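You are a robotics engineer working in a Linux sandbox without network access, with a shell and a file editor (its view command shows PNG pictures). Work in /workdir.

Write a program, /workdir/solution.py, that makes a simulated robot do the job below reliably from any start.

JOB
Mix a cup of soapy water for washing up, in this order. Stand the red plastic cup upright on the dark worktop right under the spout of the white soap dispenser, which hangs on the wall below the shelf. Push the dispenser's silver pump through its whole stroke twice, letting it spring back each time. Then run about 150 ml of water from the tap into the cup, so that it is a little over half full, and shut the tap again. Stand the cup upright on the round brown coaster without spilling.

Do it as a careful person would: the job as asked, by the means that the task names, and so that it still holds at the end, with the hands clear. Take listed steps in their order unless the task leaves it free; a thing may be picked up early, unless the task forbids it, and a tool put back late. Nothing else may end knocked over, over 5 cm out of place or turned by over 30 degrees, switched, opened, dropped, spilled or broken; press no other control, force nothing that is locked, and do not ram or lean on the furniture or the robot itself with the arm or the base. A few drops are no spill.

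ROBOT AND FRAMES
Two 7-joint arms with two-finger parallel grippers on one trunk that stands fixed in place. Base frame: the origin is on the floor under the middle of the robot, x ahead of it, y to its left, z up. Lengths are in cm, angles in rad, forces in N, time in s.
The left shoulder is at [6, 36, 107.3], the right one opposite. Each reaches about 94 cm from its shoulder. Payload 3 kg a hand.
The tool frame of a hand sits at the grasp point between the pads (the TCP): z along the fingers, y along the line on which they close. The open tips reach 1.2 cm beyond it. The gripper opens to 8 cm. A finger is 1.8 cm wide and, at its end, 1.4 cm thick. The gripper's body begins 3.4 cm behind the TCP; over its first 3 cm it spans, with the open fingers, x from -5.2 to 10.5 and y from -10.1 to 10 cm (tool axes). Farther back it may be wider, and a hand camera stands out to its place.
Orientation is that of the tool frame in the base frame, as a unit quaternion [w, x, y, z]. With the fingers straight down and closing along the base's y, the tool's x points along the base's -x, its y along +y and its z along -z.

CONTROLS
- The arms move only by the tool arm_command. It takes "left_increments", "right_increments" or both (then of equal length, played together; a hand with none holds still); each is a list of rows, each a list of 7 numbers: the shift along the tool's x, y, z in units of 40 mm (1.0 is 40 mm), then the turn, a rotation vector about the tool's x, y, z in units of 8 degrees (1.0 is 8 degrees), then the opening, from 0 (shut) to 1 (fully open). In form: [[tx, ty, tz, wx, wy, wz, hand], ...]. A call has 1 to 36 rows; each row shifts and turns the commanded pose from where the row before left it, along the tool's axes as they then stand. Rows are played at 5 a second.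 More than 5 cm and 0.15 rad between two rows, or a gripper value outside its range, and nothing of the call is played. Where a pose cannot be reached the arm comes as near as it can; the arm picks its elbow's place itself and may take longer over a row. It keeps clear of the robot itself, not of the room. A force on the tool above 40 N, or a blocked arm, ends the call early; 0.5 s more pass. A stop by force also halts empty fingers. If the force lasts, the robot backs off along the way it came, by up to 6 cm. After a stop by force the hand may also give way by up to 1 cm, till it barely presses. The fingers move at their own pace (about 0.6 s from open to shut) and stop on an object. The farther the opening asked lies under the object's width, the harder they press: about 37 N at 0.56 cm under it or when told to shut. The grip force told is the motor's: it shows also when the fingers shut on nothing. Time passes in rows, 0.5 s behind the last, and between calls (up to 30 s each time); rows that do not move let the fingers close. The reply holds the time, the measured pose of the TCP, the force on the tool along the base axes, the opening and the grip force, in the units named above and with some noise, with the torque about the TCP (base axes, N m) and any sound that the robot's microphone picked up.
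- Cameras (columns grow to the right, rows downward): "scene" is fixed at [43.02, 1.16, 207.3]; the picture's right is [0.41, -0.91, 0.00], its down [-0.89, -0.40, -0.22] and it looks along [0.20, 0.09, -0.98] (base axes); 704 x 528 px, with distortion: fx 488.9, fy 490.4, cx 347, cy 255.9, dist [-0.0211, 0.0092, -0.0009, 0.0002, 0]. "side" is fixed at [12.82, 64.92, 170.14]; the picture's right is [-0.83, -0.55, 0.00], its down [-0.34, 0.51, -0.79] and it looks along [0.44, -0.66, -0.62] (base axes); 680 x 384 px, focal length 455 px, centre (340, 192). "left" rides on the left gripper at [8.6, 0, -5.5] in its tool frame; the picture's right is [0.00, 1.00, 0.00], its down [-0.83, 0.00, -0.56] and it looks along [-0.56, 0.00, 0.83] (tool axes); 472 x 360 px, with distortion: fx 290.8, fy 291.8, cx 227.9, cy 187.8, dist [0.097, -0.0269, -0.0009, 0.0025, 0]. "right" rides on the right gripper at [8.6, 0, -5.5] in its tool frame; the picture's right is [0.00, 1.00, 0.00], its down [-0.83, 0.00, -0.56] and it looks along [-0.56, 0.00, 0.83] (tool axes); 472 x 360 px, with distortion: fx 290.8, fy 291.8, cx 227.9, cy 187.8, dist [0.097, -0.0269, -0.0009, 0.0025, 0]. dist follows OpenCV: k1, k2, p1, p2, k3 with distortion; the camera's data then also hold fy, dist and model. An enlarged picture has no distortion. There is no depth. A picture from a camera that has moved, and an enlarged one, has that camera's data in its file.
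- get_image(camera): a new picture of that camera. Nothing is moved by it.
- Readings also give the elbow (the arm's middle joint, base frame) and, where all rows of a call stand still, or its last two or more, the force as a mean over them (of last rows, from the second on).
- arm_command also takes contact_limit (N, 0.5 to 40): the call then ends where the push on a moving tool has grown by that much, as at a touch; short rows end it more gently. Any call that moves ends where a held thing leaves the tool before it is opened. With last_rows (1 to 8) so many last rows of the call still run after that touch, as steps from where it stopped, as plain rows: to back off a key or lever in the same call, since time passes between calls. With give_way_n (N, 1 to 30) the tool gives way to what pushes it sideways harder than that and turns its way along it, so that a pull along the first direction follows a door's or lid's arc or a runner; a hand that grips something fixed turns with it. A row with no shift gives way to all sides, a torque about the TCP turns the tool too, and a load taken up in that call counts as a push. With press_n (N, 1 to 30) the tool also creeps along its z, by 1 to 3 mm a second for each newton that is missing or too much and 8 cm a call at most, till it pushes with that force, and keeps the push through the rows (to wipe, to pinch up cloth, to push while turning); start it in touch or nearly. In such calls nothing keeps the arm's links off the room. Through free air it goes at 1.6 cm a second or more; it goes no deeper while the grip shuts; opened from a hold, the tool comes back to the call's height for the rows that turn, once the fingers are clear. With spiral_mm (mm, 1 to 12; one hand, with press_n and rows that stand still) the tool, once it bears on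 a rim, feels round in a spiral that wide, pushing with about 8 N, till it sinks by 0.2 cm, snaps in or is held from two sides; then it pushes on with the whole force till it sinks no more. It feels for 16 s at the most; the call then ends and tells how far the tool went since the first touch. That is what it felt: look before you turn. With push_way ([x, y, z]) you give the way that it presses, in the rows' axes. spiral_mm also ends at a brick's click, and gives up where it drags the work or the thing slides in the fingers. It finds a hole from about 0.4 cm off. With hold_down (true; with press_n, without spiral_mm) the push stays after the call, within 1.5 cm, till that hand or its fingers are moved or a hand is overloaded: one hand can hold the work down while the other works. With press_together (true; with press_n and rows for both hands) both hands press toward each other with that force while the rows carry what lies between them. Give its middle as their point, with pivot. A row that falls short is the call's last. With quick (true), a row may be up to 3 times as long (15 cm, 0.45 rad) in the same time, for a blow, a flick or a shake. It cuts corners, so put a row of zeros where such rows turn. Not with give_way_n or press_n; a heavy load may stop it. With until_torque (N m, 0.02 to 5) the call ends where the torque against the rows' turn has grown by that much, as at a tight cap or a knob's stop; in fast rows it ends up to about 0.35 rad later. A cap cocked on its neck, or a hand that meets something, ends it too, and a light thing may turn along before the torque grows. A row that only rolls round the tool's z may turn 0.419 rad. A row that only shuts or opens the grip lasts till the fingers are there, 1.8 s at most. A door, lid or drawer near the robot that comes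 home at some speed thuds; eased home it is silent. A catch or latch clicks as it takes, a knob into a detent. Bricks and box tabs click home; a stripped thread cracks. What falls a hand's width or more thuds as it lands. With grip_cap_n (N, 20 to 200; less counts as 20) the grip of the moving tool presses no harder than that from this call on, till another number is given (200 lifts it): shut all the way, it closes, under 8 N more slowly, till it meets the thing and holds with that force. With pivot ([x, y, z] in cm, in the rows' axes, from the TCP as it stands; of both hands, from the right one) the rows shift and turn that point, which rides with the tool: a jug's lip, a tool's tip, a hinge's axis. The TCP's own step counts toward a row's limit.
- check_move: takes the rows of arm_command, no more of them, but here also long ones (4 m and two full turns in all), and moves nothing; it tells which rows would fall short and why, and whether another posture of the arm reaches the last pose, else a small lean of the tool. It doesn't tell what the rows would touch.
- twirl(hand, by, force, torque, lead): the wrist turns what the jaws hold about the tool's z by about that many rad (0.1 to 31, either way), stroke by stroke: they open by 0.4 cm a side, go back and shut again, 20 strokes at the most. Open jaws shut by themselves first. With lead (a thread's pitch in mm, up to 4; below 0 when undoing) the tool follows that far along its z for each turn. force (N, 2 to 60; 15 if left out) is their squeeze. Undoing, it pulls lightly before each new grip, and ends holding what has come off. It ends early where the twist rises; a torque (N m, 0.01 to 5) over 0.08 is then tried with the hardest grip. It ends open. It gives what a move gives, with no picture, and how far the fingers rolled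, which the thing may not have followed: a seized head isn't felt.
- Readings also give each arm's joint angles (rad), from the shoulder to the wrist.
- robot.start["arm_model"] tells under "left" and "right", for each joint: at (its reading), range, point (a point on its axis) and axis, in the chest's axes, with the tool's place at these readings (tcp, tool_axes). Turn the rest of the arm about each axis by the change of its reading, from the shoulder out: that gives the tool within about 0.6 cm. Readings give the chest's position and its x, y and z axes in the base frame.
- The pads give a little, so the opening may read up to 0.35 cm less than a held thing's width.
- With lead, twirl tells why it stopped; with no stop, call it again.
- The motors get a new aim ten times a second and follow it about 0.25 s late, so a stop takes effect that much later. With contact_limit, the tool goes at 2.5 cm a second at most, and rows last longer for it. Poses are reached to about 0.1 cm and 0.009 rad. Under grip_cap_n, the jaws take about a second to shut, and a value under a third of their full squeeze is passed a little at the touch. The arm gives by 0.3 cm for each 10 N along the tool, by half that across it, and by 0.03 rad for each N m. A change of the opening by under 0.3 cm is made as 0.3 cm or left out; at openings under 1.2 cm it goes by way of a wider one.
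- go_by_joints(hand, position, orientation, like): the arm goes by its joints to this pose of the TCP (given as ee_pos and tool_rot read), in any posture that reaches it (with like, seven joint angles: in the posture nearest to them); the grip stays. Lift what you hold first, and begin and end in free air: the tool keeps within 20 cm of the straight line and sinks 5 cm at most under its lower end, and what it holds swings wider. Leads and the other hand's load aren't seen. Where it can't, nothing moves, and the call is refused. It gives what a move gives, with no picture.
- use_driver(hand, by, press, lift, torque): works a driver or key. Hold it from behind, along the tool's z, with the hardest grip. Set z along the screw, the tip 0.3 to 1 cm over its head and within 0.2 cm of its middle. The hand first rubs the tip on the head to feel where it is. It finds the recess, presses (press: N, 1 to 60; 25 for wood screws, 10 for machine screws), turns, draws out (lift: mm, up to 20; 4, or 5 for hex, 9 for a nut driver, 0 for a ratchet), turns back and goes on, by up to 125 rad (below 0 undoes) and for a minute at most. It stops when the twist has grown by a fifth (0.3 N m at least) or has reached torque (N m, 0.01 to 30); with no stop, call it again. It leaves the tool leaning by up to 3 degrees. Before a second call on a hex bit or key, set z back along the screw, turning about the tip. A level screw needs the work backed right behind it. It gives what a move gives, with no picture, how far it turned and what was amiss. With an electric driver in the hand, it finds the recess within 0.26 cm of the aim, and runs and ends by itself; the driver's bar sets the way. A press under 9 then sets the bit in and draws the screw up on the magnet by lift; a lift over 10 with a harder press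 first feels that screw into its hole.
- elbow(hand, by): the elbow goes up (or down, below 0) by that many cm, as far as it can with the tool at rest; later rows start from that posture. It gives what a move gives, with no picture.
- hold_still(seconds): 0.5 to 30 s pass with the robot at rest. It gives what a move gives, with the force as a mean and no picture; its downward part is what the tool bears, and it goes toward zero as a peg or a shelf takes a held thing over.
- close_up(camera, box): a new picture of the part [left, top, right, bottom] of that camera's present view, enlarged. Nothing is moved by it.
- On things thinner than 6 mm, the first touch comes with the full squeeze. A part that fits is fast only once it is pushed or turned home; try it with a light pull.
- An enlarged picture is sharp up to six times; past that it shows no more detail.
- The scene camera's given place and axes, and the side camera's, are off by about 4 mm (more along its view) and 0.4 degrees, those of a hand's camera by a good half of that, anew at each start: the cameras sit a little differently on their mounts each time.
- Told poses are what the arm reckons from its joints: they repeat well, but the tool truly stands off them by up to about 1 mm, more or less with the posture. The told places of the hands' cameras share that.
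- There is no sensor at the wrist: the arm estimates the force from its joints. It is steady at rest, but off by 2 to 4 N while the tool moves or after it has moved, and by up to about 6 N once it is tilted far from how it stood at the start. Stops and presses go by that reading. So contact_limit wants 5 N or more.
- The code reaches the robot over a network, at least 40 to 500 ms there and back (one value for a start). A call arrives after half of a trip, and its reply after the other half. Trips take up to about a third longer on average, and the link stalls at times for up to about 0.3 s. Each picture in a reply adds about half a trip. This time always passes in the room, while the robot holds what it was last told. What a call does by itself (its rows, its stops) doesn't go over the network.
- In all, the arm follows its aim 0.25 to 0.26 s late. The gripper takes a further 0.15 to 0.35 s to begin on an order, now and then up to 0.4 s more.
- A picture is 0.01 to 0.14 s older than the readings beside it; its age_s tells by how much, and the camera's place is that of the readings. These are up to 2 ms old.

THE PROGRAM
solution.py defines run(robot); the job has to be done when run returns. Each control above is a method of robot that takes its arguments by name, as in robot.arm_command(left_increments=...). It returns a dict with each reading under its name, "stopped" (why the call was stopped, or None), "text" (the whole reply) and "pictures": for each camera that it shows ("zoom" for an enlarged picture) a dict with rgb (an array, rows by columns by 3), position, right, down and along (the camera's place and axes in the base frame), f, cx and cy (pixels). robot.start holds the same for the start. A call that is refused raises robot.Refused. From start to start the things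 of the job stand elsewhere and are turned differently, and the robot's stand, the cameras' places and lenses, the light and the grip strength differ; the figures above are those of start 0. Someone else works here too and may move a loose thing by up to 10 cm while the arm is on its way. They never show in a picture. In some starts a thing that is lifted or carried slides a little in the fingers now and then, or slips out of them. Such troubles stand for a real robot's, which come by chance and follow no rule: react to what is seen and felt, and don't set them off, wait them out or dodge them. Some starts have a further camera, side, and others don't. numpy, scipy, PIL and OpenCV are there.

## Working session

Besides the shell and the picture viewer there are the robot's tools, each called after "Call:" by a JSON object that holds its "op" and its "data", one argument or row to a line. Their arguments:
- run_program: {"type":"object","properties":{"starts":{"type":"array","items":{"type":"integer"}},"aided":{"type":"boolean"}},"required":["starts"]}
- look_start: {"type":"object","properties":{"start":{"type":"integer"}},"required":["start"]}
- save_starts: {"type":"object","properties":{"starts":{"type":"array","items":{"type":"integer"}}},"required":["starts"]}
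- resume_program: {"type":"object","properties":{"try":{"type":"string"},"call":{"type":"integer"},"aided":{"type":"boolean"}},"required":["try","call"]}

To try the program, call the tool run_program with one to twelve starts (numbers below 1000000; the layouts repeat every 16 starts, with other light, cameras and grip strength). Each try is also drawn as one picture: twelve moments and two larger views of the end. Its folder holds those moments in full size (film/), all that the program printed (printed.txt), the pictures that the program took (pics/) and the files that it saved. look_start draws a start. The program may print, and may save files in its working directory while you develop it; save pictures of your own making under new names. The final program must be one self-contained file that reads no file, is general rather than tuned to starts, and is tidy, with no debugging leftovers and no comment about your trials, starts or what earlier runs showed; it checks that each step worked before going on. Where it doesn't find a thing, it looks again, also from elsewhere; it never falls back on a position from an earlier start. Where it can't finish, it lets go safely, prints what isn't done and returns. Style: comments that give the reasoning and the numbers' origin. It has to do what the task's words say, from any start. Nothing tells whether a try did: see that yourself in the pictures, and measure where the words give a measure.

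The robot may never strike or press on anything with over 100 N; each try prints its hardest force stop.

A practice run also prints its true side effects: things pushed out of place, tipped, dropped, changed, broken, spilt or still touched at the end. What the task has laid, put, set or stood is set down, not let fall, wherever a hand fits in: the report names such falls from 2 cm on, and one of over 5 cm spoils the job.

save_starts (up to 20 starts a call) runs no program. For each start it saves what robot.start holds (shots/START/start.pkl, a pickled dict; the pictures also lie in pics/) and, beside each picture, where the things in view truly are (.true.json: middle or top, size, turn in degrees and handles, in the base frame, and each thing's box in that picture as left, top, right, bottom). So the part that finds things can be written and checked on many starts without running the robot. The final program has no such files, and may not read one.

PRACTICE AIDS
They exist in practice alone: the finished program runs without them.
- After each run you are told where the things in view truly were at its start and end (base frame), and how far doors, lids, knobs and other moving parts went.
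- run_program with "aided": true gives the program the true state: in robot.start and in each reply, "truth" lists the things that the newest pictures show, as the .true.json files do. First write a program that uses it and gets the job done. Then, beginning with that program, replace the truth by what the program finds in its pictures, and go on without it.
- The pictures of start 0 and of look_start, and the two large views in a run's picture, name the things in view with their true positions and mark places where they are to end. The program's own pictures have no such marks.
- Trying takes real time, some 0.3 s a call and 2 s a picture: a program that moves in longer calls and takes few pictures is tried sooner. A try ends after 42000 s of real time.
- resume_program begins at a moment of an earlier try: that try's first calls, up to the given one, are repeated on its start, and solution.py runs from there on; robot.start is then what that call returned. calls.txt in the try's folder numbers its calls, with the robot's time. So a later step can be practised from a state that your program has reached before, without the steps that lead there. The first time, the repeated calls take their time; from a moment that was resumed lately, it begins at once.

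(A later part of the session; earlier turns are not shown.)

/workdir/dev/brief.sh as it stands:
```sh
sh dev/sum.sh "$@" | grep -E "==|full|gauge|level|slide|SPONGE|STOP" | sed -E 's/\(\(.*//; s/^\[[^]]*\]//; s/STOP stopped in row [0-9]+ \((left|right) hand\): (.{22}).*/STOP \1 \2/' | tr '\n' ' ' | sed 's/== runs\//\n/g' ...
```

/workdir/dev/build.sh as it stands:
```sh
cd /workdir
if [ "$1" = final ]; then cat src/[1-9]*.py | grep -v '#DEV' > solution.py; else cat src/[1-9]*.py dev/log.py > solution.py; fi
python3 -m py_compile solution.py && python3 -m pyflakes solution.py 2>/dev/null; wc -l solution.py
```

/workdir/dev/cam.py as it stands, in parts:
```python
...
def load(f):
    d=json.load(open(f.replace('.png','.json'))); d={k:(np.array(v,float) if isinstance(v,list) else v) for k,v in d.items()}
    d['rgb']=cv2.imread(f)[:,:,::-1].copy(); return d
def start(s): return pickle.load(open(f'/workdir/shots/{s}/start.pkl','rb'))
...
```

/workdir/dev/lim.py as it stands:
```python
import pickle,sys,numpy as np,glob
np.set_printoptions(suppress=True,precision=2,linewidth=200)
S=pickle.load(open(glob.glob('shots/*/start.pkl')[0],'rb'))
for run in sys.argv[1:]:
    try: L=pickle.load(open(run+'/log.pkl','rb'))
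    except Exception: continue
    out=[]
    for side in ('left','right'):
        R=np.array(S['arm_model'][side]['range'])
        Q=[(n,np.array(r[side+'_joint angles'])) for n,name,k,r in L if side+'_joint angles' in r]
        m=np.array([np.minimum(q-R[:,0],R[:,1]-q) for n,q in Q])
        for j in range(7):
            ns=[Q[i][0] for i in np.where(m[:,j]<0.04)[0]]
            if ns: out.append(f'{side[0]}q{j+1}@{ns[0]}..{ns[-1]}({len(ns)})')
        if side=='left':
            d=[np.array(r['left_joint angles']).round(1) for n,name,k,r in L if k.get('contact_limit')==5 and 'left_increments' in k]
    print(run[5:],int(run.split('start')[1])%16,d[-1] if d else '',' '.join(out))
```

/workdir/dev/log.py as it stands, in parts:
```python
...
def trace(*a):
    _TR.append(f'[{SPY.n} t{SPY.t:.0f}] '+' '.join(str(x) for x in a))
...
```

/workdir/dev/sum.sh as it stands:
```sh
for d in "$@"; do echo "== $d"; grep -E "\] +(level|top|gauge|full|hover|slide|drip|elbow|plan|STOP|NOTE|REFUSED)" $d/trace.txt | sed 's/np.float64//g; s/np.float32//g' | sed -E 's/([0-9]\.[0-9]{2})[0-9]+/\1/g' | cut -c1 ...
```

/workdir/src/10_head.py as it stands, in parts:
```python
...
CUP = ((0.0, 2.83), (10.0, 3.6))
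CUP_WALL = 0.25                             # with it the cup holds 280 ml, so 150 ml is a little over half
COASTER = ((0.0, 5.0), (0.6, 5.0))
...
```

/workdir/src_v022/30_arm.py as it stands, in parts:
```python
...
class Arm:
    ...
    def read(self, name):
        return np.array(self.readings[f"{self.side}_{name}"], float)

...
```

```bash
cd /workdir; sh dev/brief.sh runs/025_* | cut -c1-260; python3 dev/lim.py runs/025_*; cat > dev/pump.py <<'E'
import pickle,sys,numpy as np,re
for run in sys.argv[1:]:
    T=open(run+'/trace.txt').read().split('\n')
    if not any('STOP' in l and 'force' in l for l in T): continue
    L={n:(name,k,r) for n,name,k,r in pickle.load(open(run+'/log.pkl','rb'))}
    print('==',run); row=[]
    for l in T:
        if 'watch' in l or 'survey' in l:
            if row: print('  ',' '.join(row[-7:])); row=[]
        if 'lever' in l: break
        if ' home ' in l:
            r=L[int(l[1:].split()[0])][2]; row.append(f"{r['left_ee_pos'][0]:.2f}/{-r['left_ft_force'][0]:.0f}"+('!' if r['stopped'] else ''))
            if r['stopped']: txt=r['stopped']
print(txt)
E
python3 dev/pump.py runs/02[1-5]_*
```

```text
025_start100  full 4.86 126  gauge 136.22   gauge 146.32   level 141.97  
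025_start101  full 4.15 127  gauge 140.53   gauge 150.71   level 146.32  
025_start90  full 3.36 123  gauge 129.12   gauge 149.24   level 147.78  
025_start91    STOP left the force on the tool   full 4.81 125  gauge 147.78   level 141.97  
025_start92  full 3.37 121  gauge 131.95   gauge 155.12   level 152.17  
025_start93  full 4.5 126  gauge 131.95   gauge 155.12   level 149.24  
025_start94  full 4.3 125  gauge 143.42   gauge 150.71   level 150.71  
025_start95  full 4.94 128  gauge 134.80   gauge 146.32   level 141.97  
025_start96  slide [-0.19  0.05 -1.33  4.28]  slide [-0.19  0.06 -1.33  4.24]  full 3.88 124  gauge 134.80   gauge 161.06   level 155.12  
025_start97    STOP left the force on the tool   full 4.46 121  gauge 127.71   gauge 155.12   slide [ 0.28  0.15 -0.11  8.14]  slide [ 0.29  0.16 -0.18  7.26]  slide [ 0.13  0.07 -0.18  5.18]  slide [ 0.15  0.07 -0.04  6.16]  level 147.78  
025_start98    STOP left the force on the tool   full 4.2 121  gauge 129.12   gauge 150.71   level 149.24  
025_start99    STOP left the force on the tool     STOP left the force on the tool   full 3.44 125  gauge 146.32   level 139.09  
025_start100 4 [-0.1 -0.2  0.5  2.6 -1.6  0.3  2. ] lq4@24..26(2) lq7@24..30(4)
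025_start101 5 [ 0.3 -0.7  0.4  3.  -1.1  0.4  1.8] lq4@26..276(8) lq7@26..31(3)
025_start90 10 [ 0.3  0.3  0.   2.  -1.4  0.4  1.7] 
025_start91 11 [ 0.1 -0.1  0.3  2.5 -1.6  0.4  2. ] lq4@22..24(2) lq7@26..28(2)
025_start92 12 [ 0.2 -0.   0.1  2.4 -1.7  0.3  2. ] lq4@21..21(1)
025_start93 13 [-0.5 -0.2  0.7  2.6 -1.1  0.7  2. ] lq4@31..39(4) lq7@270..271(2)
025_start94 14 [-0.3 -0.2  0.7  2.5 -1.6  0.3  2. ] lq4@24..26(2)
025_start95 15 [ 0.  -0.3  0.4  2.7 -1.2  0.7  2. ] lq4@27..34(4) lq7@265..266(2)
025_start96 0 [ 0.2  0.1  0.1  2.3 -1.3  0.7  2. ] lq4@21..22(2) lq7@33..35(2)
025_start97 1 [ 1.5  0.7 -1.2  2.1 -0.6 -0.1  1.4] 
025_start98 2 [-0.   0.2  0.3  2.2 -1.6  0.4  1.9] 
025_start99 3 [ 0.2  0.5  0.2  1.8 -1.4  0.5  1.7] 
== runs/021_start55
   77.94/15 77.99/16 78.04/17 78.13/18 78.22/18 78.30/20 78.02/15!
   78.11/18 78.16/18 78.23/20 78.35/21 78.35/24 78.36/27 78.36/32
== runs/022_start64
   77.94/12 78.01/13 78.06/14 78.15/15 78.24/17 78.29/18 78.13/14!
   78.19/16 78.26/17 78.30/18 78.39/23 78.39/27 78.39/30 78.40/34
== runs/022_start69
   73.16/16 73.21/17 73.25/18 73.37/20 73.37/22 73.38/26 73.38/29
   72.92/13 72.97/13 73.05/15 73.15/17 73.19/18 73.26/18 73.05/14!
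== runs/022_start70
   83.13/15 83.19/16 83.29/18 83.35/18 83.37/26 83.37/26 83.38/29
   82.94/12 83.06/13 83.11/14 83.18/15 83.29/17 83.33/18 83.06/12!
== runs/023_start79
   73.15/16 73.20/16 73.29/17 73.40/19 73.40/23 73.41/26 73.41/30
   72.74/10 73.00/13 73.07/14 73.15/15 73.23/16 73.31/17 73.14/13!
== runs/024_start73
   82.94/16 83.01/18 83.11/20 83.16/20 83.25/22 83.34/23 83.04/18!
   83.05/16 83.10/18 83.20/19 83.33/21 83.36/22 83.37/24 83.37/30
== runs/025_start91
   73.12/17 73.20/18 73.29/20 73.33/20 73.38/24 73.39/28 73.39/32
   73.01/15 73.06/16 73.15/17 73.26/18 73.31/19 73.37/21 73.00/16!
== runs/025_start97
   77.93/12 77.97/13 78.11/14 78.19/14 78.27/16 78.35/16 78.14/10!
   78.12/13 78.22/14 78.30/15 78.38/16 78.39/20 78.39/23 78.40/31
== runs/025_start98
   73.03/13 73.16/14 73.27/14 73.33/16 73.38/19 73.38/22 73.39/29
   72.85/11 72.94/12 73.00/13 73.15/14 73.19/15 73.33/16 73.18/14!
== runs/025_start99
   72.95/15 73.02/15 73.10/16 73.15/17 73.25/19 73.38/20 73.10/16!
   72.93/14 72.98/16 73.08/17 73.13/18 73.26/19 73.35/21 73.13/18!
stopped in row 4 (left hand): the force on the tool passed its limit at 40 N (the readings are from after the stop); the commanded pose is now the measured one
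```

```bash
cd /workdir; grep -m12 -E "home|STOP" runs/025_start99/trace.txt | cut -c1-80; sed -n '60,84p' runs/025_start99/calls.txt | cut -c1-120; cat > solution.py <<'E'
import numpy as np
def pump(robot):
    r=robot.get_image(camera='left')
    return [t.get('now') for t in r['truth'] if 'pump' in t['name']]
def run(robot):
    way=np.array([-np.sin(np.radians(42)),0,np.cos(np.radians(42))])
    print(robot.start['left_ee_pos'],pump(robot))
    for i in range(12):
        r=robot.arm_command(left_increments=[list(way*0.0125/4)+[0,0,0,0]]*3)
        print(r['left_ee_pos'],r['left_ft_force'],pump(robot),bool(r['stopped']))
        if r['stopped'] or r['left_ft_force'][0]<-30: break
E
```

```text
[66 t86]    home 1.17 0.73 [-12.    0.7  -3.8] None
[67 t88]    home 0.28 0.52 [-14.6   2.1  -2.9] None
[68 t90]    home 0.1 0.45 [-15.3   1.7  -3. ] None
[69 t92]    home 0.1 0.37 [-16.5   1.8  -2.7] None
[70 t95]    home 0.1 0.32 [-17.3   2.6  -3. ] None
[71 t97]    home 0.1 0.22 [-18.7   1.3  -3.2] None
[72 t99]    home 0.1 0.09 [-20.3   1.7  -4.3] None
[73 t101]   STOP stopped in row 4 (left hand): the force on the tool passed its 
[73 t101]    home 0.1 0.37 [-16.    0.   -0.9] stopped in row 4 (left hand): the
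[89 t124]    home 1.21 0.77 [-11.3   1.1  -1.9] None
[90 t125]    home 0.32 0.54 [-13.9   3.   -0.8] None
[91 t127]    home 0.1 0.49 [-15.6   2.6  -0.5] None
60 75.0 s get_image
61 75.4 s get_image
62 77.8 s arm_command
63 82.4 s arm_command
64 84.5 s arm_command
65 84.7 s get_image
66 86.5 s arm_command
67 87.7 s arm_command
68 90.0 s arm_command
69 92.3 s arm_command
70 94.6 s arm_command
71 96.9 s arm_command
72 99.1 s arm_command
73 100.6 s arm_command
74 102.9 s arm_command
75 103.8 s arm_command
76 105.2 s arm_command
77 106.5 s arm_command
78 106.7 s get_image
79 108.5 s arm_command
80 108.7 s get_image
81 109.6 s arm_command
82 112.1 s arm_command
83 112.3 s get_image
84 112.6 s get_image
```

Call:
{"op": "resume_program", "data": {
  "try": "025_start99",
  "call": 71,
  "aided": true
}}

```text
start 99: the program ran to its end; ended at 113 s after 21 calls; force stops 0; side effects: soap pump was pressed out of turn; soap pump is still touched; picture: runs/026_start99/film.png
truly, at the start (base frame, cm): plastic cup middle [46.1, 10.5, 96.0], turned 65.0 degrees; spot under the soap dispenser top [73.0, 16.0, 91.0], turned -90.0 degrees; dish soap pump middle [74.4, 16.0, 121.9], slid to -0.0 (shut 0.0, open 1.1); coaster middle [72.8, 11.0, 91.3], turned -133.0 degrees; tap spout middle [70.0, -22.0, 118.2], turned to 0.0 degrees (shut 0.0, open 60.0); tumbler middle [72.6, 5.0, 161.6], turned -90.0 degrees; tumbler middle [72.6, 14.0, 161.6], turned -90.0 degrees
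truly, at the end (base frame, cm): plastic cup middle [72.3, 16.8, 96.0], turned 65.0 degrees; spot under the soap dispenser top [73.0, 16.0, 91.0], turned -90.0 degrees; dish soap pump middle [75.5, 16.0, 121.9], slid to 1.1 (shut 0.0, open 1.1); coaster middle [76.3, 10.0, 91.3], turned -131.0 degrees; tap spout middle [70.0, -22.0, 118.2], turned to 0.0 degrees (shut 0.0, open 60.0); plug middle [77.2, -3.0, 92.6], turned -90.0 degrees; tumbler middle [72.6, 14.0, 161.6], turned -90.0 degrees; tumbler middle [72.6, 5.0, 161.6], turned -90.0 degrees; tap lever middle [77.8, -28.0, 98.2], turned to 0.0 degrees (shut 0.0, open 40.0)
truly, parts that move: dish soap pump slides from 0 (shut) to 11 (open) mm: -0 at the start, -0 to 11 on the way, 11 at the end; tap spout turns from 0 (shut) to 60 (open) degrees: 0 at the start, 0 to 0 on the way, 0 at the end; tap lever turns from 0 (shut) to 40 (open) degrees: 0 at the start, 0 to 0 on the way, 0 at the end
[73.27, 15.95, 122.05] [0.97]
[73.33, 15.95, 122.05] [-20.4, 2.0, -3.6] [1.03] False
[73.32, 15.95, 122.05] [-20.2, 2.0, -3.6] [1.03] False
[73.4, 15.96, 122.03] [-21.1, 1.4, -4.2] [1.1] False
[73.4, 15.96, 122.03] [-21.0, 1.3, -4.2] [1.1] False
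[73.4, 15.96, 122.03] [-24.0, 1.7, -4.3] [1.1] False
[73.4, 15.96, 122.03] [-24.1, 1.8, -4.1] [1.1] False
[73.4, 15.96, 122.03] [-26.6, 1.3, -4.2] [1.1] False
[73.41, 15.96, 122.03] [-30.0, 3.1, -4.3] [1.1] False
[73.41, 15.96, 122.03] [-29.7, 2.9, -4.3] [1.1] False
[73.41, 15.96, 122.04] [-32.3, 2.6, -4.2] [1.1] False
```

```bash
cd /workdir; sed -i 's/with it the cup holds 280 ml/with it the cup holds 273 ml/' src/10_head.py; sh dev/build.sh final; sed -n 1,66p solution.py; grep -n -B3 -A2 '^# -----' solution.py | head -60; sed -n '/def heading_for/,/def face_cup/p;/def carry(/,/def plan_room/p' solution.py; tail -22 solution.py
```

```text
1152 solution.py
"""Mix a cup of soapy water: two strokes of soap, 150 ml from the tap, then onto the coaster.

The left hand carries the cup and works the pump; the right hand keeps watch and works the tap.
Everything is placed from the pictures. Lengths are in cm, forces in N, named angles in degrees.
"""
import time

import cv2
import numpy as np
from scipy.ndimage import gaussian_filter1d
from scipy.optimize import least_squares
from scipy.spatial.transform import Rotation

UP = np.array([0.0, 0.0, 1.0])

# Sizes of the things, measured in the cameras' pictures. Round things are (height, radius) rings.
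WORKTOP = 91.0
CUP = ((0.0, 2.83), (10.0, 3.6))
CUP_WALL = 0.25                             # with it the cup holds 273 ml, so 150 ml is a little over half
COASTER = ((0.0, 5.0), (0.6, 5.0))
TOUCHING = COASTER[0][1] + CUP[0][1]        # between their middles, side by side
SINK_DEPTH, SINK_WIDTH, SPONGE_HEIGHT = 50.8, 54.0, 3.2

# The kitchen frame has its origin under the tap, x toward the wall and y to the left. The fittings'
# places in it tell where to look for them; the hands go by what the cameras then find there.
SINK_BACK = 4.7                             # the tap stands on the sink's middle line, this far from its back
WALL_X, RACK_Y, LABEL_X = 6.4, 51.5, -2.0
LANE_Y = 37.0                               # middle of the strip of worktop between the sink and the rack
NOZZLE = ((-19.0, 0.0, 112.0), (-19.0, 0.0, 116.0), 1.2)       # chrome tubes: lower end, upper end, radius
LEVER = ((0.0, -6.25, 99.5), (0.0, -6.55, 106.0), 0.55)
HANDLE, LEVER_ARM = (0.0, -6.5, 104.8), 8.6                    # where the lever is held, and how far over its pivot
BUTTON_FROM_LABEL, BUTTON_RADIUS, STROKE = (-2.0, 0.0, -6.7), 1.3, 1.1
SOAP_AHEAD = 0.8                            # the dispenser's spout ends this far before the pump's face

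# The cup is held from the side near its rim, so that it hangs upright and its mouth stays open to
# the tap. At this pitch the hand's camera clears the worktop and the wrist clears both spouts.
PITCH, GRIP_HEIGHT, GRIP_AHEAD = 42.0, 7.9, 0.8
HOVER = 1.5                                 # the carried cup's foot over the worktop: clear of coaster and sink rim
SNUG = 6.6                                  # 0.5 cm under the cup's width: shut further, the jaws could flick it away
CARRY = 3.5                                 # cm/s; at this pace a cup that slips lands upright, between the fingers
ALOFT = 113.0                               # from this height of the TCP on, the hand passes over cup and rack

# The cup's way to the tap (x, y, heading) passes before the plug on the sink's rim. By the arm model the wrist
# winds up to its limit if the hand points along the arm, so these headings stay 15 to 40 degrees left of that.
TO_TAP, TAP_HEADING = ((-24, 32, 15), (-24, 14, -5)), -30.0

# Poses of the right hand (x, y, z, heading, pitch): in sight of tap and dispenser, on its way to
# the lever, and looking into the cup under the tap.
WATCH, BESIDE_TAP = (-30, -22, 118, 44, 48), (-13, -20.5, 111, 40, 35)
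OVER_CUP = ((-22, -12, 125, 78, 86), (-26, -15, 125, 68, 80))
LEVER_GAP = 3.2                             # opened wider, a finger would meet the tap's riser

WATER, ML_PER_NEWTON = 150.0, 1000 / 9.81
SHUTTING = 1.3                              # what runs while the lever is being moved, in seconds of full flow


class NotDone(Exception):
    """A step could not be carried out."""


# ---------------------------------------------------------------- geometry

def turn(axis, degrees):
    return Rotation.from_rotvec(np.radians(degrees) * np.asarray(axis, float)).as_matrix()


58-    """A step could not be carried out."""
59-
60-
61:# ---------------------------------------------------------------- geometry
62-
63-def turn(axis, degrees):
--
145-        return rgb[..., 0], rgb[..., 1], rgb[..., 2]
146-
147-
148:# ---------------------------------------------------------------- finding things
149-
150-def cleaned(mask, close, open_):
--
408-    return np.append(grid[i + 50, j + 50, :2], WORKTOP) if score * cell ** 2 > 2.0 else None
409-
410-
411:# ---------------------------------------------------------------- moving
412-
413-class Stopped(NotDone):
--
535-        return False
536-
537-
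538:# ---------------------------------------------------------------- the job
539-
540-class BadHold(NotDone):
    def heading_for(self, foot):
        """The heading within reach that best keeps the hand's 20 cm wide body off the rack and the wall."""
        x, y, _ = self.kitchen.local(foot)

        def merit(heading):         # the body's ends are balls of 2.5 cm, 4.7 cm behind the cup and 7.8 cm aside
            ends = np.array([[-4.7, 7.8, 0], [-4.7, -7.8, 0]]) @ turn(UP, heading).T + [x, y, 0]
            return min(RACK_Y - ends[0, 1] - 2.5, WALL_X - ends[1, 0] - 2.5, 2.5) - 0.01 * abs(heading - 10)

        for heading in sorted(range(0, 100, 10), key=merit, reverse=True):
            place, axes = self.by_cup(foot, heading, back=9)
            way_in = [(self.aloft(place), axes), (place, axes), self.by_cup(foot - 0.5 * UP, heading)]
            if self.left.reaches(*(way_in[::-1] if self.holding else way_in)):
                return heading
        raise (BadHold if self.holding else NotDone)(f"the left hand does not reach {foot.round()}")

    def face_cup(self):
    def carry(self, *feet, speed=CARRY):
        try:
            self.left.move(*[self.by_cup(foot, self.heading) for foot in feet], speed=speed, spin=20)
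        except Stopped as stop:
            if "left the tool" in str(stop) or "does not reach" in str(stop):
                raise BadHold(str(stop)) from stop
            raise
        self.check_hold()

    def meets_sponge(self, a, b):
        """Whether the cup would come too near the sponge between a and b: nearer than at either end."""
        gaps = [min((apart(point, edge) for edge in self.sponge), default=np.inf) for point in np.linspace(a, b, 30)]
        return min(gaps) < min(CUP[1][1] + 1, gaps[0] - 0.2, gaps[-1] - 0.2) or min(gaps) < CUP[0][1]

    def route(self, goal, heading):
        """The corners (x, y, heading) of the held cup's way to goal."""
        def corner(x, y, turned):
            return np.append(self.kitchen.base([x, y, 0])[:2], turned)

        (x0, y0, _), (x1, y1, _) = self.kitchen.local([self.held_foot(), goal])
        route = [corner(x0, y0, self.heading), corner(x1, y1, heading)]
        if min(y0, y1) < SINK_WIDTH / 2 - 8 < max(y0, y1):
            route[1:1] = [corner(*bend) for bend in (TO_TAP if y0 > y1 else TO_TAP[::-1])]
        # The sponge lies at the rack's side of the strip, so the way round it is along the sink's side.
        if self.meets_sponge(*route[:2]):
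            route.insert(1, corner(x0, LANE_Y - 2, (route[0][2] + route[1][2]) / 2))
        if self.meets_sponge(*route[-2:]):
            route.insert(-1, corner(x1, LANE_Y - 2, (route[-2][2] + route[-1][2]) / 2))
        return route

    def carry_to(self, goal, heading, any_seat=False):
        """Carry the cup low, so that it cannot fall far, till it hangs over goal; look at it every 7 cm."""
        route = self.route(goal, heading)
        for a, b in zip(route, route[1:]):
            height = WORKTOP + (SPONGE_HEIGHT + 1.2 if self.meets_sponge(a, b) else HOVER)
            points = np.linspace(a, b, 2 + int(apart(a, b) / 7))
            for point in points if height > self.held_foot()[2] + 0.5 else points[1:]:
                if not any_seat:
                    self.check_seat()
                # The cup is round, so the heading may give way where the wrist's range runs out.
                foot = np.append(point[:2], height)
                self.heading = next((turned for turned in point[2] + np.array([0, 12, -12, 24])
                                     if self.left.reaches(self.by_cup(foot, turned))), point[2])
                self.carry(foot)
                self.left.keep_elbow_up()
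                self.measure_slide()
        self.carry(np.append(goal[:2], WORKTOP + HOVER))

    def touch_down(self):
        """Lower the cup until it bears on what is under it, at a heading at which the hand can also draw back."""
        hanging = self.held_foot()
        self.cup = np.append(hanging[:2], self.floor(hanging))
        if not self.left.reaches(*[self.by_cup(self.cup - 0.5 * UP, self.heading, back) for back in (0, 8)]):
            self.heading = self.heading_for(self.cup)
            self.carry(hanging)
        touched = self.left.play([self.by_cup(self.cup - 0.8 * UP, self.heading)], speed=0.4, contact_limit=5)
        if not touched and self.held_foot()[2] > self.cup[2] + 0.3:
            raise BadHold("the left arm does not get the cup down")

    def let_go(self):
        """Open the fingers and draw them back from round the cup."""
        self.left.jaws(8)
        self.holding, self.slide = False, np.zeros(4)
        place, axes = self.left.place, self.left.axes
        ahead = np.cross(axes[:, 1], UP)
        self.left.move((place - 3 * ahead + 0.3 * UP, axes), (place - 7 * ahead + 4 * UP, axes), speed=6)

    def put_aside(self):
        """Stand the cup on the nearest free part of the worktop, if it is still in the fingers, and let go."""
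        lane = self.kitchen.base([[x, LANE_Y + y, WORKTOP] for x in range(-44, -5, 2) for y in (-4, -2, 0, 2)])
        free = [place for place in lane if apart(place, self.coaster) > TOUCHING + 1.5
                and all(apart(place, edge) > 7 for edge in self.sponge)]        # room for the open fingers
        for _ in range(4):
            if self.gripping():
                try:
                    # A move that was cut short has left its turn unfinished.
                    self.heading = np.degrees(np.arctan2(*self.left.axes[1::-1, 2])) - self.kitchen.yaw
                    self.measure_slide()
                    foot = self.held_foot()
                    landed = foot[2] < WORKTOP + 0.35 and self.kitchen.local(foot)[1] > SINK_WIDTH / 2 + CUP[0][1]
                    if not landed:
                        nearest = min(free, key=lambda place: apart(place, foot))
                        free = [place for place in free if apart(place, nearest) > 5] or free   # for another try
                        self.carry_to(nearest, self.heading_for(nearest), any_seat=True)
                    self.touch_down()
                    break
                except BadHold:
                    continue
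        self.let_go()

    def with_cup(self, action):
        """Do something with the cup in hand; if the hold goes bad, put it down, find it and take it again."""
        for _ in range(6):
            if not self.holding:
                self.take_cup()
            try:
                return action()
            except BadHold as trouble:
                print(f"Taking a fresh grip: {trouble}.")
                self.put_aside()
                self.survey()
        raise NotDone("no grip on the cup lasts")

    # ------------------------------------------------------------ soap

    def plan_room(self):
                step()
            except (NotDone, self.robot.Refused) as trouble:
                print(f"While letting go: {trouble}.")


def rate(loads):
    """How fast the load grows, in ml/s."""
    return np.polyfit(*np.transpose(loads), 1)[0]


def run(robot):
    job = Job(robot)
    steps = [("finding the things", job.look_round), ("two strokes of soap into the cup", job.add_soap),
             ("150 ml of water into the cup", job.add_water), ("the cup onto the coaster", job.serve)]
    for number, (_, step) in enumerate(steps):
        try:
            step()
        except (NotDone, robot.Refused) as trouble:
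            print(f"Stopped: {trouble}. Not done: {', '.join(name for name, _ in steps[number:])}.")
            job.let_go_safely()
            return
    print("The cup of soapy water stands on the coaster.")
```

```bash
cd /workdir; python3 - <<'E'
p='src/10_head.py'; s=open(p).read()
s=s.replace("# cm/s; at this pace a cup that slips lands upright, between the fingers","# cm/s: slow enough for a cup that slips to land upright")
open(p,'w').write(s)
p='src/40_job.py'; s=open(p).read()
s=s.replace('''        for heading in sorted(range(0, 100, 10), key=merit, reverse=True):
            place, axes''','''        for heading in sorted(range(0, 100, 10), key=merit, reverse=True):
            # An empty hand has to get in from above, a full one out again; both with 0.5 cm of depth to spare.
            place, axes''')
open(p,'w').write(s)
E
sh dev/build.sh final; md5sum solution.py; python3 - <<'E'
import glob,re,numpy as np
for f in sorted(glob.glob('/workdir/runs/02[2-5]_*/trace.txt')):
    last=None
    for l in open(f):
        if '] grip' in l: last=None
        if '] survey' in l or '] face' in l or '] down at' in l:
            v=re.findall(r'\[([-\d. ]+)\]|None',l.split('] ',1)[1]); v=v[-1] if 'face' in l else v[0]
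            p=np.array(v.split(),float) if v else None
            if p is None or last is not None and np.linalg.norm(p-last)>1.5: print(f[14:-10],l.strip()[:80],'was',last)
            if p is not None: last=p
E
```

```text
1153 solution.py
58ba3389c920b41ec1fab3f4f88f579f  solution.py
022_start66 [22 t28] face 10 [ 36.94  12.88 103.04] [43.27 21.27 91.  ] was [46.39 14.54 91.  ]
022_start67 [22 t29] face 10 [ 36.65   8.75 103.04] [54.93 12.72 91.  ] was [46.1  10.42 91.  ]
023_start81 [24 t30] face 10 [ 49.    14.12 100.94] [58.3  20.22 91.  ] was [55.   15.17 91.  ]
023_start84 [25 t33] face 30 [ 32.36  22.69 103.04] [43.7  21.43 91.  ] was [40.67 27.49 91.  ]
023_start85 [23 t29] face 60 [ 26.83  20.64 103.04] [32.19 38.47 91.  ] was [31.62 28.95 91.  ]
024_start40 [22 t30] face 10 [ 25.53   9.64 103.04] [40.46 13.37 91.  ] was [34.98 11.3  91.  ]
025_start96 [23 t32] face 10 [ 34.71  16.02 103.04] [53.81 18.02 91.  ] was [44.16 17.69 91.  ]
```

Call:
{"op": "run_program", "data": {
  "starts": [102,103,104,105,106,107,108,109,110,111,112,113]
}}

```text
start 102: the program ran to its end; ended at 126 s after 108 calls; force stops 0; side effects: soap pump was pressed out of turn; picture: runs/027_start102/film.png
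truly, at the start (base frame, cm): plastic cup middle [36.6, 18.9, 96.0], turned -73.0 degrees; spot under the soap dispenser top [83.0, 11.0, 91.0], turned -90.0 degrees; dish soap pump middle [84.4, 11.0, 121.9], slid to -0.0 (shut 0.0, open 1.1); coaster middle [77.2, 9.0, 91.3], turned -3.0 degrees; tap spout middle [80.0, -27.0, 118.2], turned to 0.0 degrees (shut 0.0, open 60.0)
truly, at the end (base frame, cm): plastic cup middle [83.2, 11.0, 96.0], turned -123.0 degrees; spot under the soap dispenser top [83.0, 11.0, 91.0], turned -90.0 degrees; dish soap pump middle [84.4, 11.0, 121.9], slid to -0.0 (shut 0.0, open 1.1); coaster middle [75.6, 8.4, 91.3], turned -4.0 degrees; tap spout middle [80.0, -27.0, 118.2], turned to 0.0 degrees (shut 0.0, open 60.0); plug middle [87.2, -8.0, 92.6], turned -90.0 degrees; tap lever middle [87.8, -33.0, 98.2], turned to 0.0 degrees (shut 0.0, open 40.0); sponge middle [47.3, 23.0, 92.6]; tumbler middle [82.6, 9.0, 161.6], turned -90.0 degrees; dish rack middle [68.3, 45.0, 97.3], turned -90.0 degrees; tumbler middle [82.6, 18.0, 161.6], turned -90.0 degrees; tumbler middle [82.6, 0.0, 161.6], turned -90.0 degrees
truly, parts that move: dish soap pump slides from 0 (shut) to 11 (open) mm: -0 at the start, -0 to 11 on the way, -0 at the end; tap spout turns from 0 (shut) to 60 (open) degrees: 0 at the start, 0 to 0 on the way, 0 at the end; tap lever turns from 0 (shut) to 40 (open) degrees: 0 at the start, 0 to 0 on the way, 0 at the end; top sink unit drawer slides from 0 (shut) to 475 (open) mm: 0 at the start, 0 to 0 on the way, 0 at the end
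Stopped: the left arm does not reach [ 75.  11. 119.]. Not done: two strokes of soap into the cup, 150 ml of water into the cup, the cup onto the coaster.

start 103: the program ran to its end; ended at 395 s after 279 calls; force stops 0; side effects: none; picture: runs/027_start103/film.png
truly, at the start (base frame, cm): plastic cup middle [33.7, 18.2, 96.0], turned -110.0 degrees; spot under the soap dispenser top [78.0, 21.0, 91.0], turned -90.0 degrees; dish soap pump middle [79.4, 21.0, 121.9], slid to -0.0 (shut 0.0, open 1.1); coaster middle [51.2, 22.6, 91.3], turned -109.0 degrees; tumbler middle [77.6, 19.0, 161.6], turned -90.0 degrees; tumbler middle [77.6, 10.0, 161.6], turned -90.0 degrees
truly, at the end (base frame, cm): plastic cup middle [51.1, 22.4, 96.6], turned -110.0 degrees; spot under the soap dispenser top [78.0, 21.0, 91.0], turned -90.0 degrees; dish soap pump middle [79.4, 21.0, 121.9], slid to -0.0 (shut 0.0, open 1.1); coaster middle [51.2, 22.6, 91.3], turned -109.0 degrees; tap spout middle [75.0, -17.0, 118.2], turned to -0.0 degrees (shut 0.0, open 60.0); tumbler middle [77.6, 19.0, 161.6], turned -90.0 degrees; tumbler middle [77.6, 10.0, 161.6], turned -90.0 degrees; tap lever middle [82.8, -23.0, 98.2], turned to 0.0 degrees (shut 0.0, open 40.0); sponge middle [39.1, 33.0, 92.6]; ice tub lid middle [57.0, -75.0, 94.3], turned -90.0 degrees
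truly, parts that move: dish soap pump slides from 0 (shut) to 11 (open) mm: -0 at the start, -0 to 11 on the way, -0 at the end; tap spout turns from 0 (shut) to 60 (open) degrees: 0 at the start, 0 to 0 on the way, -0 at the end; tap lever turns from 0 (shut) to 40 (open) degrees: 0 at the start, 0 to 5 on the way, 0 at the end; top sink unit drawer slides from 0 (shut) to 475 (open) mm: 0 at the start, 0 to 0 on the way, 0 at the end
The last look shows 145 ml.
The cup of soapy water stands on the coaster.

start 104: the program ran to its end; ended at 415 s after 296 calls; force stops 0; side effects: none; picture: runs/027_start104/film.png
truly, at the start (base frame, cm): plastic cup middle [35.1, 11.3, 96.0], turned -23.0 degrees; spot under the soap dispenser top [73.0, 16.0, 91.0], turned -90.0 degrees; dish soap pump middle [74.4, 16.0, 121.9], slid to -0.0 (shut 0.0, open 1.1); coaster middle [78.1, 17.3, 91.3], turned 13.0 degrees; tumbler middle [72.6, 23.0, 161.6], turned -90.0 degrees; tumbler middle [72.6, 14.0, 161.6], turned -90.0 degrees; tap spout middle [70.0, -22.0, 118.2], turned to 0.0 degrees (shut 0.0, open 60.0); tumbler middle [72.6, 5.0, 161.6], turned -90.0 degrees
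truly, at the end (base frame, cm): plastic cup middle [78.9, 19.8, 96.6], turned -4.0 degrees; spot under the soap dispenser top [73.0, 16.0, 91.0], turned -90.0 degrees; dish soap pump middle [74.4, 16.0, 121.9], slid to -0.0 (shut 0.0, open 1.1); coaster middle [79.1, 20.2, 91.3], turned 11.0 degrees; tap spout middle [70.0, -22.0, 118.2], turned to -0.0 degrees (shut 0.0, open 60.0); tumbler middle [72.6, 14.0, 161.6], turned -90.0 degrees; tumbler middle [72.6, 23.0, 161.6], turned -90.0 degrees; tumbler middle [72.6, 5.0, 161.6], turned -90.0 degrees; tap lever middle [77.8, -28.0, 98.2], turned to 0.0 degrees (shut 0.0, open 40.0); sponge middle [46.3, 28.0, 92.6]
truly, parts that move: dish soap pump slides from 0 (shut) to 11 (open) mm: -0 at the start, -0 to 11 on the way, -0 at the end; tap spout turns from 0 (shut) to 60 (open) degrees: 0 at the start, 0 to 0 on the way, -0 at the end; tap lever turns from 0 (shut) to 40 (open) degrees: 0 at the start, 0 to 4 on the way, 0 at the end
The last look shows 149 ml.
The cup of soapy water stands on the coaster.

start 105: the program ran to its end; ended at 411 s after 291 calls; force stops 0; side effects: none; picture: runs/027_start105/film.png
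truly, at the start (base frame, cm): plastic cup middle [44.2, 16.5, 96.0], turned -90.0 degrees; spot under the soap dispenser top [83.0, 21.0, 91.0], turned -90.0 degrees; dish soap pump middle [84.4, 21.0, 121.9], slid to -0.0 (shut 0.0, open 1.1); coaster middle [59.4, 24.9, 91.3], turned 124.0 degrees; tap spout middle [80.0, -17.0, 118.2], turned to 0.0 degrees (shut 0.0, open 60.0); kitchen timer middle [80.6, 38.0, 158.7], turned -90.0 degrees; tumbler middle [82.6, 19.0, 161.6], turned -90.0 degrees
truly, at the end (base frame, cm): plastic cup middle [59.2, 24.9, 96.6], turned -69.0 degrees; spot under the soap dispenser top [83.0, 21.0, 91.0], turned -90.0 degrees; dish soap pump middle [84.4, 21.0, 121.9], slid to -0.0 (shut 0.0, open 1.1); coaster middle [59.4, 24.9, 91.3], turned 124.0 degrees; tap spout middle [80.0, -17.0, 118.2], turned to -0.0 degrees (shut 0.0, open 60.0); tumbler middle [82.6, 19.0, 161.6], turned -90.0 degrees; tumbler middle [82.6, 10.0, 161.6], turned -90.0 degrees; tap lever middle [87.8, -23.0, 98.2], turned to 0.0 degrees (shut 0.0, open 40.0); kitchen timer middle [80.6, 38.0, 158.7], turned -90.0 degrees; sponge middle [45.3, 33.0, 92.6]
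truly, parts that move: dish soap pump slides from 0 (shut) to 11 (open) mm: -0 at the start, -0 to 11 on the way, -0 at the end; tap spout turns from 0 (shut) to 60 (open) degrees: 0 at the start, 0 to 0 on the way, -0 at the end; tap lever turns from 0 (shut) to 40 (open) degrees: 0 at the start, 0 to 4.5 on the way, 0 at the end
Taking a fresh grip: the cup slid in the fingers.
The last look shows 152 ml.
The cup of soapy water stands on the coaster.

start 106: the program ran to its end; ended at 402 s after 344 calls; force stops 0; side effects: none; picture: runs/027_start106/film.png
truly, at the start (base frame, cm): plastic cup middle [48.0, 10.7, 96.0], turned -81.0 degrees; spot under the soap dispenser top [78.0, 16.0, 91.0], turned -90.0 degrees; dish soap pump middle [79.4, 16.0, 121.9], slid to -0.0 (shut 0.0, open 1.1); coaster middle [74.5, 13.7, 91.3], turned 118.0 degrees; tap spout middle [75.0, -22.0, 118.2], turned to 0.0 degrees (shut 0.0, open 60.0)
truly, at the end (base frame, cm): plastic cup middle [71.5, 12.5, 96.6], turned -81.0 degrees; spot under the soap dispenser top [78.0, 16.0, 91.0], turned -90.0 degrees; dish soap pump middle [79.4, 16.0, 121.9], slid to -0.0 (shut 0.0, open 1.1); coaster middle [71.8, 12.0, 91.3], turned 116.0 degrees; tap spout middle [75.0, -22.0, 118.2], turned to -0.0 degrees (shut 0.0, open 60.0); tap lever middle [82.8, -28.0, 98.2], turned to 0.0 degrees (shut 0.0, open 40.0); sponge middle [52.0, 28.0, 92.6]
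truly, parts that move: dish soap pump slides from 0 (shut) to 11 (open) mm: -0 at the start, -0 to 11 on the way, -0 at the end; tap spout turns from 0 (shut) to 60 (open) degrees: 0 at the start, 0 to 0 on the way, -0 at the end; tap lever turns from 0 (shut) to 40 (open) degrees: 0 at the start, 0 to 4.2 on the way, 0 at the end
Taking a fresh grip: the cup slid in the fingers.
Taking a fresh grip: the cup slid in the fingers.
The last look shows 155 ml.
The cup of soapy water stands on the coaster.

start 107: the program ran to its end; ended at 405 s after 270 calls; force stops 0; side effects: none; picture: runs/027_start107/film.png
truly, at the start (base frame, cm): plastic cup middle [34.6, 14.5, 96.0], turned -113.0 degrees; spot under the soap dispenser top [73.0, 16.0, 91.0], turned -90.0 degrees; dish soap pump middle [74.4, 16.0, 121.9], slid to -0.0 (shut 0.0, open 1.1); coaster middle [53.0, 16.0, 91.3], turned -147.0 degrees; tumbler middle [72.6, 5.0, 161.6], turned -90.0 degrees
truly, at the end (base frame, cm): plastic cup middle [52.6, 15.8, 96.6], turned -114.0 degrees; spot under the soap dispenser top [73.0, 16.0, 91.0], turned -90.0 degrees; dish soap pump middle [74.4, 16.0, 121.9], slid to -0.0 (shut 0.0, open 1.1); coaster middle [53.0, 16.0, 91.3], turned -148.0 degrees; tap spout middle [70.0, -22.0, 118.2], turned to 0.0 degrees (shut 0.0, open 60.0); tumbler middle [72.6, 5.0, 161.6], turned -90.0 degrees; tap lever middle [77.8, -28.0, 98.2], turned to 0.0 degrees (shut 0.0, open 40.0); sponge middle [37.5, 28.0, 92.6]; ice tub lid middle [52.0, -80.0, 94.3], turned -90.0 degrees
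truly, parts that move: dish soap pump slides from 0 (shut) to 11 (open) mm: -0 at the start, -0 to 11 on the way, -0 at the end; tap spout turns from 0 (shut) to 60 (open) degrees: 0 at the start, 0 to 0 on the way, 0 at the end; tap lever turns from 0 (shut) to 40 (open) degrees: 0 at the start, 0 to 4.3 on the way, 0 at the end
The last look shows 143 ml.
The cup of soapy water stands on the coaster.

start 108: the program ran to its end; ended at 371 s after 265 calls; force stops 0; side effects: none; picture: runs/027_start108/film.png
truly, at the start (base frame, cm): plastic cup middle [44.4, 14.1, 96.0], turned 142.0 degrees; spot under the soap dispenser top [78.0, 21.0, 91.0], turned -90.0 degrees; dish soap pump middle [79.4, 21.0, 121.9], slid to -0.0 (shut 0.0, open 1.1); coaster middle [57.9, 19.7, 91.3], turned 94.0 degrees; tap spout middle [75.0, -17.0, 118.2], turned to 0.0 degrees (shut 0.0, open 60.0); tumbler middle [77.6, 19.0, 161.6], turned -90.0 degrees; tumbler middle [77.6, 10.0, 161.6], turned -90.0 degrees; tumbler middle [77.6, 28.0, 161.6], turned -90.0 degrees
truly, at the end (base frame, cm): plastic cup middle [57.7, 19.7, 96.6], turned 144.0 degrees; spot under the soap dispenser top [78.0, 21.0, 91.0], turned -90.0 degrees; dish soap pump middle [79.4, 21.0, 121.9], slid to -0.0 (shut 0.0, open 1.1); coaster middle [57.9, 19.7, 91.3], turned 94.0 degrees; tap spout middle [75.0, -17.0, 118.2], turned to -0.0 degrees (shut 0.0, open 60.0); tumbler middle [77.6, 19.0, 161.6], turned -90.0 degrees; tumbler middle [77.6, 28.0, 161.6], turned -90.0 degrees; tumbler middle [77.6, 10.0, 161.6], turned -90.0 degrees; tap lever middle [82.8, -23.0, 98.2], turned to 0.0 degrees (shut 0.0, open 40.0); sponge middle [48.3, 33.0, 92.6]; ice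 tub lid middle [57.0, -75.0, 94.3], turned -90.0 degrees
truly, parts that move: dish soap pump slides from 0 (shut) to 11 (open) mm: -0 at the start, -0 to 11 on the way, -0 at the end; tap spout turns from 0 (shut) to 60 (open) degrees: 0 at the start, 0 to 0 on the way, -0 at the end; tap lever turns from 0 (shut) to 40 (open) degrees: 0 at the start, 0 to 4.9 on the way, 0 at the end
The last look shows 148 ml.
The cup of soapy water stands on the coaster.

start 109: the program ran to its end; ended at 361 s after 287 calls; force stops 0; side effects: none; picture: runs/027_start109/film.png
truly, at the start (base frame, cm): plastic cup middle [27.0, 18.5, 96.0], turned 71.0 degrees; spot under the soap dispenser top [73.0, 26.0, 91.0], turned -90.0 degrees; dish soap pump middle [74.4, 26.0, 121.9], slid to -0.0 (shut 0.0, open 1.1); coaster middle [53.8, 31.6, 91.3], turned 171.0 degrees; tap spout middle [70.0, -12.0, 118.2], turned to 0.0 degrees (shut 0.0, open 60.0); kitchen timer middle [70.6, 43.0, 158.7], turned -90.0 degrees; tumbler middle [72.6, 33.0, 161.6], turned -90.0 degrees; tumbler middle [72.6, 24.0, 161.6], turned -90.0 degrees; tumbler middle [72.6, 15.0, 161.6], turned -90.0 degrees
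truly, at the end (base frame, cm): plastic cup middle [53.5, 31.5, 96.6], turned 82.0 degrees; spot under the soap dispenser top [73.0, 26.0, 91.0], turned -90.0 degrees; dish soap pump middle [74.4, 26.0, 121.9], slid to -0.0 (shut 0.0, open 1.1); coaster middle [53.8, 31.6, 91.3], turned 171.0 degrees; tap spout middle [70.0, -12.0, 118.2], turned to -0.0 degrees (shut 0.0, open 60.0); tumbler middle [72.6, 24.0, 161.6], turned -90.0 degrees; tumbler middle [72.6, 33.0, 161.6], turned -90.0 degrees; tumbler middle [72.6, 15.0, 161.6], turned -90.0 degrees; kitchen timer middle [70.6, 43.0, 158.7], turned -90.0 degrees; tap lever middle [77.8, -18.0, 98.2], turned to 0.0 degrees (shut 0.0, open 40.0); sponge middle [33.1, 38.0, 92.6]
truly, parts that move: dish soap pump slides from 0 (shut) to 11 (open) mm: -0 at the start, -0 to 11 on the way, -0 at the end; tap spout turns from 0 (shut) to 60 (open) degrees: 0 at the start, 0 to 0 on the way, -0 at the end; tap lever turns from 0 (shut) to 40 (open) degrees: 0 at the start, 0 to 4.2 on the way, 0 at the end
The last look shows 142 ml.
The cup of soapy water stands on the coaster.

start 110: the program ran to its end; ended at 364 s after 272 calls; force stops 0; side effects: none; picture: runs/027_start110/film.png
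truly, at the start (base frame, cm): plastic cup middle [36.7, 17.8, 96.0], turned -34.0 degrees; spot under the soap dispenser top [73.0, 21.0, 91.0], turned -90.0 degrees; dish soap pump middle [74.4, 21.0, 121.9], slid to -0.0 (shut 0.0, open 1.1); coaster middle [53.5, 17.1, 91.3], turned -68.0 degrees; tap spout middle [70.0, -17.0, 118.2], turned to 0.0 degrees (shut 0.0, open 60.0)
truly, at the end (base frame, cm): plastic cup middle [53.6, 17.0, 96.6], turned -43.0 degrees; spot under the soap dispenser top [73.0, 21.0, 91.0], turned -90.0 degrees; dish soap pump middle [74.4, 21.0, 121.9], slid to -0.0 (shut 0.0, open 1.1); coaster middle [53.5, 17.1, 91.3], turned -68.0 degrees; tap spout middle [70.0, -17.0, 118.2], turned to -0.0 degrees (shut 0.0, open 60.0); tap lever middle [77.8, -23.0, 98.2], turned to 0.0 degrees (shut 0.0, open 40.0); sponge middle [35.6, 33.0, 92.6]; ice tub lid middle [52.0, -75.0, 94.3], turned -90.0 degrees
truly, parts that move: dish soap pump slides from 0 (shut) to 11 (open) mm: -0 at the start, -0 to 11 on the way, -0 at the end; tap spout turns from 0 (shut) to 60 (open) degrees: 0 at the start, 0 to 0 on the way, -0 at the end; tap lever turns from 0 (shut) to 40 (open) degrees: 0 at the start, 0 to 4.8 on the way, 0 at the end; top sink unit drawer slides from 0 (shut) to 475 (open) mm: 0 at the start, 0 to 0 on the way, 0 at the end
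The last look shows 146 ml.
The cup of soapy water stands on the coaster.

start 111: the program ran to its end; ended at 385 s after 275 calls; force stops 1, the hardest at 40 N; side effects: none; picture: runs/027_start111/film.png
truly, at the start (base frame, cm): plastic cup middle [34.4, 20.5, 96.0], turned 4.0 degrees; spot under the soap dispenser top [73.0, 21.0, 91.0], turned -90.0 degrees; dish soap pump middle [74.4, 21.0, 121.9], slid to -0.0 (shut 0.0, open 1.1); coaster middle [48.5, 26.3, 91.3], turned -106.0 degrees; kitchen timer middle [70.6, 38.0, 158.7], turned -90.0 degrees; dial middle [70.6, 38.0, 161.8], turned to 0.0 degrees (shut 0.0, open 355.0); tumbler middle [72.6, 28.0, 161.6], turned -90.0 degrees; tumbler middle [72.6, 19.0, 161.6], turned -90.0 degrees; spice jar middle [72.6, 49.0, 162.0], turned -90.0 degrees; tap spout middle [70.0, -17.0, 118.2], turned to 0.0 degrees (shut 0.0, open 60.0); tumbler middle [72.6, 10.0, 161.6], turned -90.0 degrees; salt shaker middle [70.6, 57.0, 161.4], turned -90.0 degrees
truly, at the end (base frame, cm): plastic cup middle [48.4, 26.2, 96.6], turned 36.0 degrees; spot under the soap dispenser top [73.0, 21.0, 91.0], turned -90.0 degrees; dish soap pump middle [74.4, 21.0, 121.9], slid to -0.0 (shut 0.0, open 1.1); coaster middle [48.5, 26.3, 91.3], turned -106.0 degrees; tap spout middle [70.0, -17.0, 118.2], turned to 0.0 degrees (shut 0.0, open 60.0); tumbler middle [72.6, 19.0, 161.6], turned -90.0 degrees; tumbler middle [72.6, 28.0, 161.6], turned -90.0 degrees; tumbler middle [72.6, 10.0, 161.6], turned -90.0 degrees; kitchen timer middle [70.6, 38.0, 158.7], turned -90.0 degrees; tap lever middle [77.8, -23.0, 98.2], turned to 0.0 degrees (shut 0.0, open 40.0); dial middle [70.6,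 38.0, 161.8], turned to 0.0 degrees (shut 0.0, open 355.0); sponge middle [36.9, 33.0, 92.6]
truly, parts that move: dish soap pump slides from 0 (shut) to 11 (open) mm: -0 at the start, -0 to 11 on the way, -0 at the end; dial turns from 0 (shut) to 355 (open) degrees: 0 at the start, 0 to 0 on the way, 0 at the end; tap spout turns from 0 (shut) to 60 (open) degrees: 0 at the start, 0 to 0 on the way, 0 at the end; tap lever turns from 0 (shut) to 40 (open) degrees: 0 at the start, 0 to 4.7 on the way, 0 at the end; top sink unit drawer slides from 0 (shut) to 475 (open) mm: 0 at the start, 0 to 0 on the way, 0 at the end; second sink unit drawer slides from 0 (shut) to 475 (open) mm: 0 at the start, 0 to 0 on the way, 0 at the end
The last look shows 146 ml.
The cup of soapy water stands on the coaster.

start 112: the program ran to its end; ended at 347 s after 264 calls; force stops 0; side effects: none; picture: runs/027_start112/film.png
truly, at the start (base frame, cm): plastic cup middle [44.4, 17.7, 96.0], turned 91.0 degrees; spot under the soap dispenser top [78.0, 21.0, 91.0], turned -90.0 degrees; dish soap pump middle [79.4, 21.0, 121.9], slid to -0.0 (shut 0.0, open 1.1); coaster middle [62.9, 25.2, 91.3], turned 157.0 degrees; tap spout middle [75.0, -17.0, 118.2], turned to 0.0 degrees (shut 0.0, open 60.0); kitchen timer middle [75.6, 38.0, 158.7], turned -90.0 degrees; dial middle [75.6, 38.0, 161.8], turned to 0.0 degrees (shut 0.0, open 355.0); tumbler middle [77.6, 28.0, 161.6], turned -90.0 degrees; tumbler middle [77.6, 10.0, 161.6], turned -90.0 degrees; tumbler middle [77.6, 19.0, 161.6], turned -90.0 degrees
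truly, at the end (base frame, cm): plastic cup middle [62.7, 25.3, 96.6], turned 121.0 degrees; spot under the soap dispenser top [78.0, 21.0, 91.0], turned -90.0 degrees; dish soap pump middle [79.4, 21.0, 121.9], slid to -0.0 (shut 0.0, open 1.1); coaster middle [62.9, 25.2, 91.3], turned 157.0 degrees; tap spout middle [75.0, -17.0, 118.2], turned to -0.0 degrees (shut 0.0, open 60.0); tumbler middle [77.6, 19.0, 161.6], turned -90.0 degrees; tumbler middle [77.6, 28.0, 161.6], turned -90.0 degrees; tumbler middle [77.6, 10.0, 161.6], turned -90.0 degrees; tap lever middle [82.8, -23.0, 98.2], turned to 0.0 degrees (shut 0.0, open 40.0); kitchen timer middle [75.6, 38.0, 158.7], turned -90.0 degrees; sponge middle [51.6, 33.0, 92.6]; dial middle [75.6, 38.0, 161.8], turned to 0.0 degrees (shut 0.0, open 355.0); ice tub lid middle [57.0, -75.0, 94.3], turned -90.0 degrees
truly, parts that move: dish soap pump slides from 0 (shut) to 11 (open) mm: -0 at the start, -0 to 11 on the way, -0 at the end; tap spout turns from 0 (shut) to 60 (open) degrees: 0 at the start, 0 to 0 on the way, -0 at the end; dial turns from 0 (shut) to 355 (open) degrees: 0 at the start, 0 to 0 on the way, 0 at the end; tap lever turns from 0 (shut) to 40 (open) degrees: 0 at the start, 0 to 4.3 on the way, 0 at the end
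The last look shows 151 ml.
The cup of soapy water stands on the coaster.

start 113: the program ran to its end; ended at 455 s after 291 calls; force stops 0; side effects: none; picture: runs/027_start113/film.png
truly, at the start (base frame, cm): plastic cup middle [54.9, 15.2, 96.0], turned 77.0 degrees; spot under the soap dispenser top [78.0, 16.0, 91.0], turned -90.0 degrees; dish soap pump middle [79.4, 16.0, 121.9], slid to -0.0 (shut 0.0, open 1.1); coaster middle [69.9, 12.1, 91.3], turned -110.0 degrees; kitchen timer middle [75.6, 33.0, 158.7], turned -90.0 degrees; tumbler middle [77.6, 23.0, 161.6], turned -90.0 degrees; tumbler middle [77.6, 14.0, 161.6], turned -90.0 degrees; tumbler middle [77.6, 5.0, 161.6], turned -90.0 degrees
truly, at the end (base frame, cm): plastic cup middle [69.6, 12.2, 96.6], turned 85.0 degrees; spot under the soap dispenser top [78.0, 16.0, 91.0], turned -90.0 degrees; dish soap pump middle [79.4, 16.0, 121.9], slid to -0.0 (shut 0.0, open 1.1); coaster middle [69.9, 12.1, 91.3], turned -110.0 degrees; tap spout middle [75.0, -22.0, 118.2], turned to 0.0 degrees (shut 0.0, open 60.0); tumbler middle [77.6, 14.0, 161.6], turned -90.0 degrees; tumbler middle [77.6, 23.0, 161.6], turned -90.0 degrees; tumbler middle [77.6, 5.0, 161.6], turned -90.0 degrees; tap lever middle [82.8, -28.0, 98.2], turned to 0.0 degrees (shut 0.0, open 40.0); kitchen timer middle [75.6, 33.0, 158.7], turned -90.0 degrees; sponge middle [39.8, 28.0, 92.6]
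truly, parts that move: dish soap pump slides from 0 (shut) to 11 (open) mm: -0 at the start, -0 to 11 on the way, -0 at the end; tap spout turns from 0 (shut) to 60 (open) degrees: 0 at the start, 0 to 0 on the way, 0 at the end; tap lever turns from 0 (shut) to 40 (open) degrees: 0 at the start, 0 to 4.2 on the way, 0 at the end
The last look shows 145 ml.
The cup of soapy water stands on the coaster.
```

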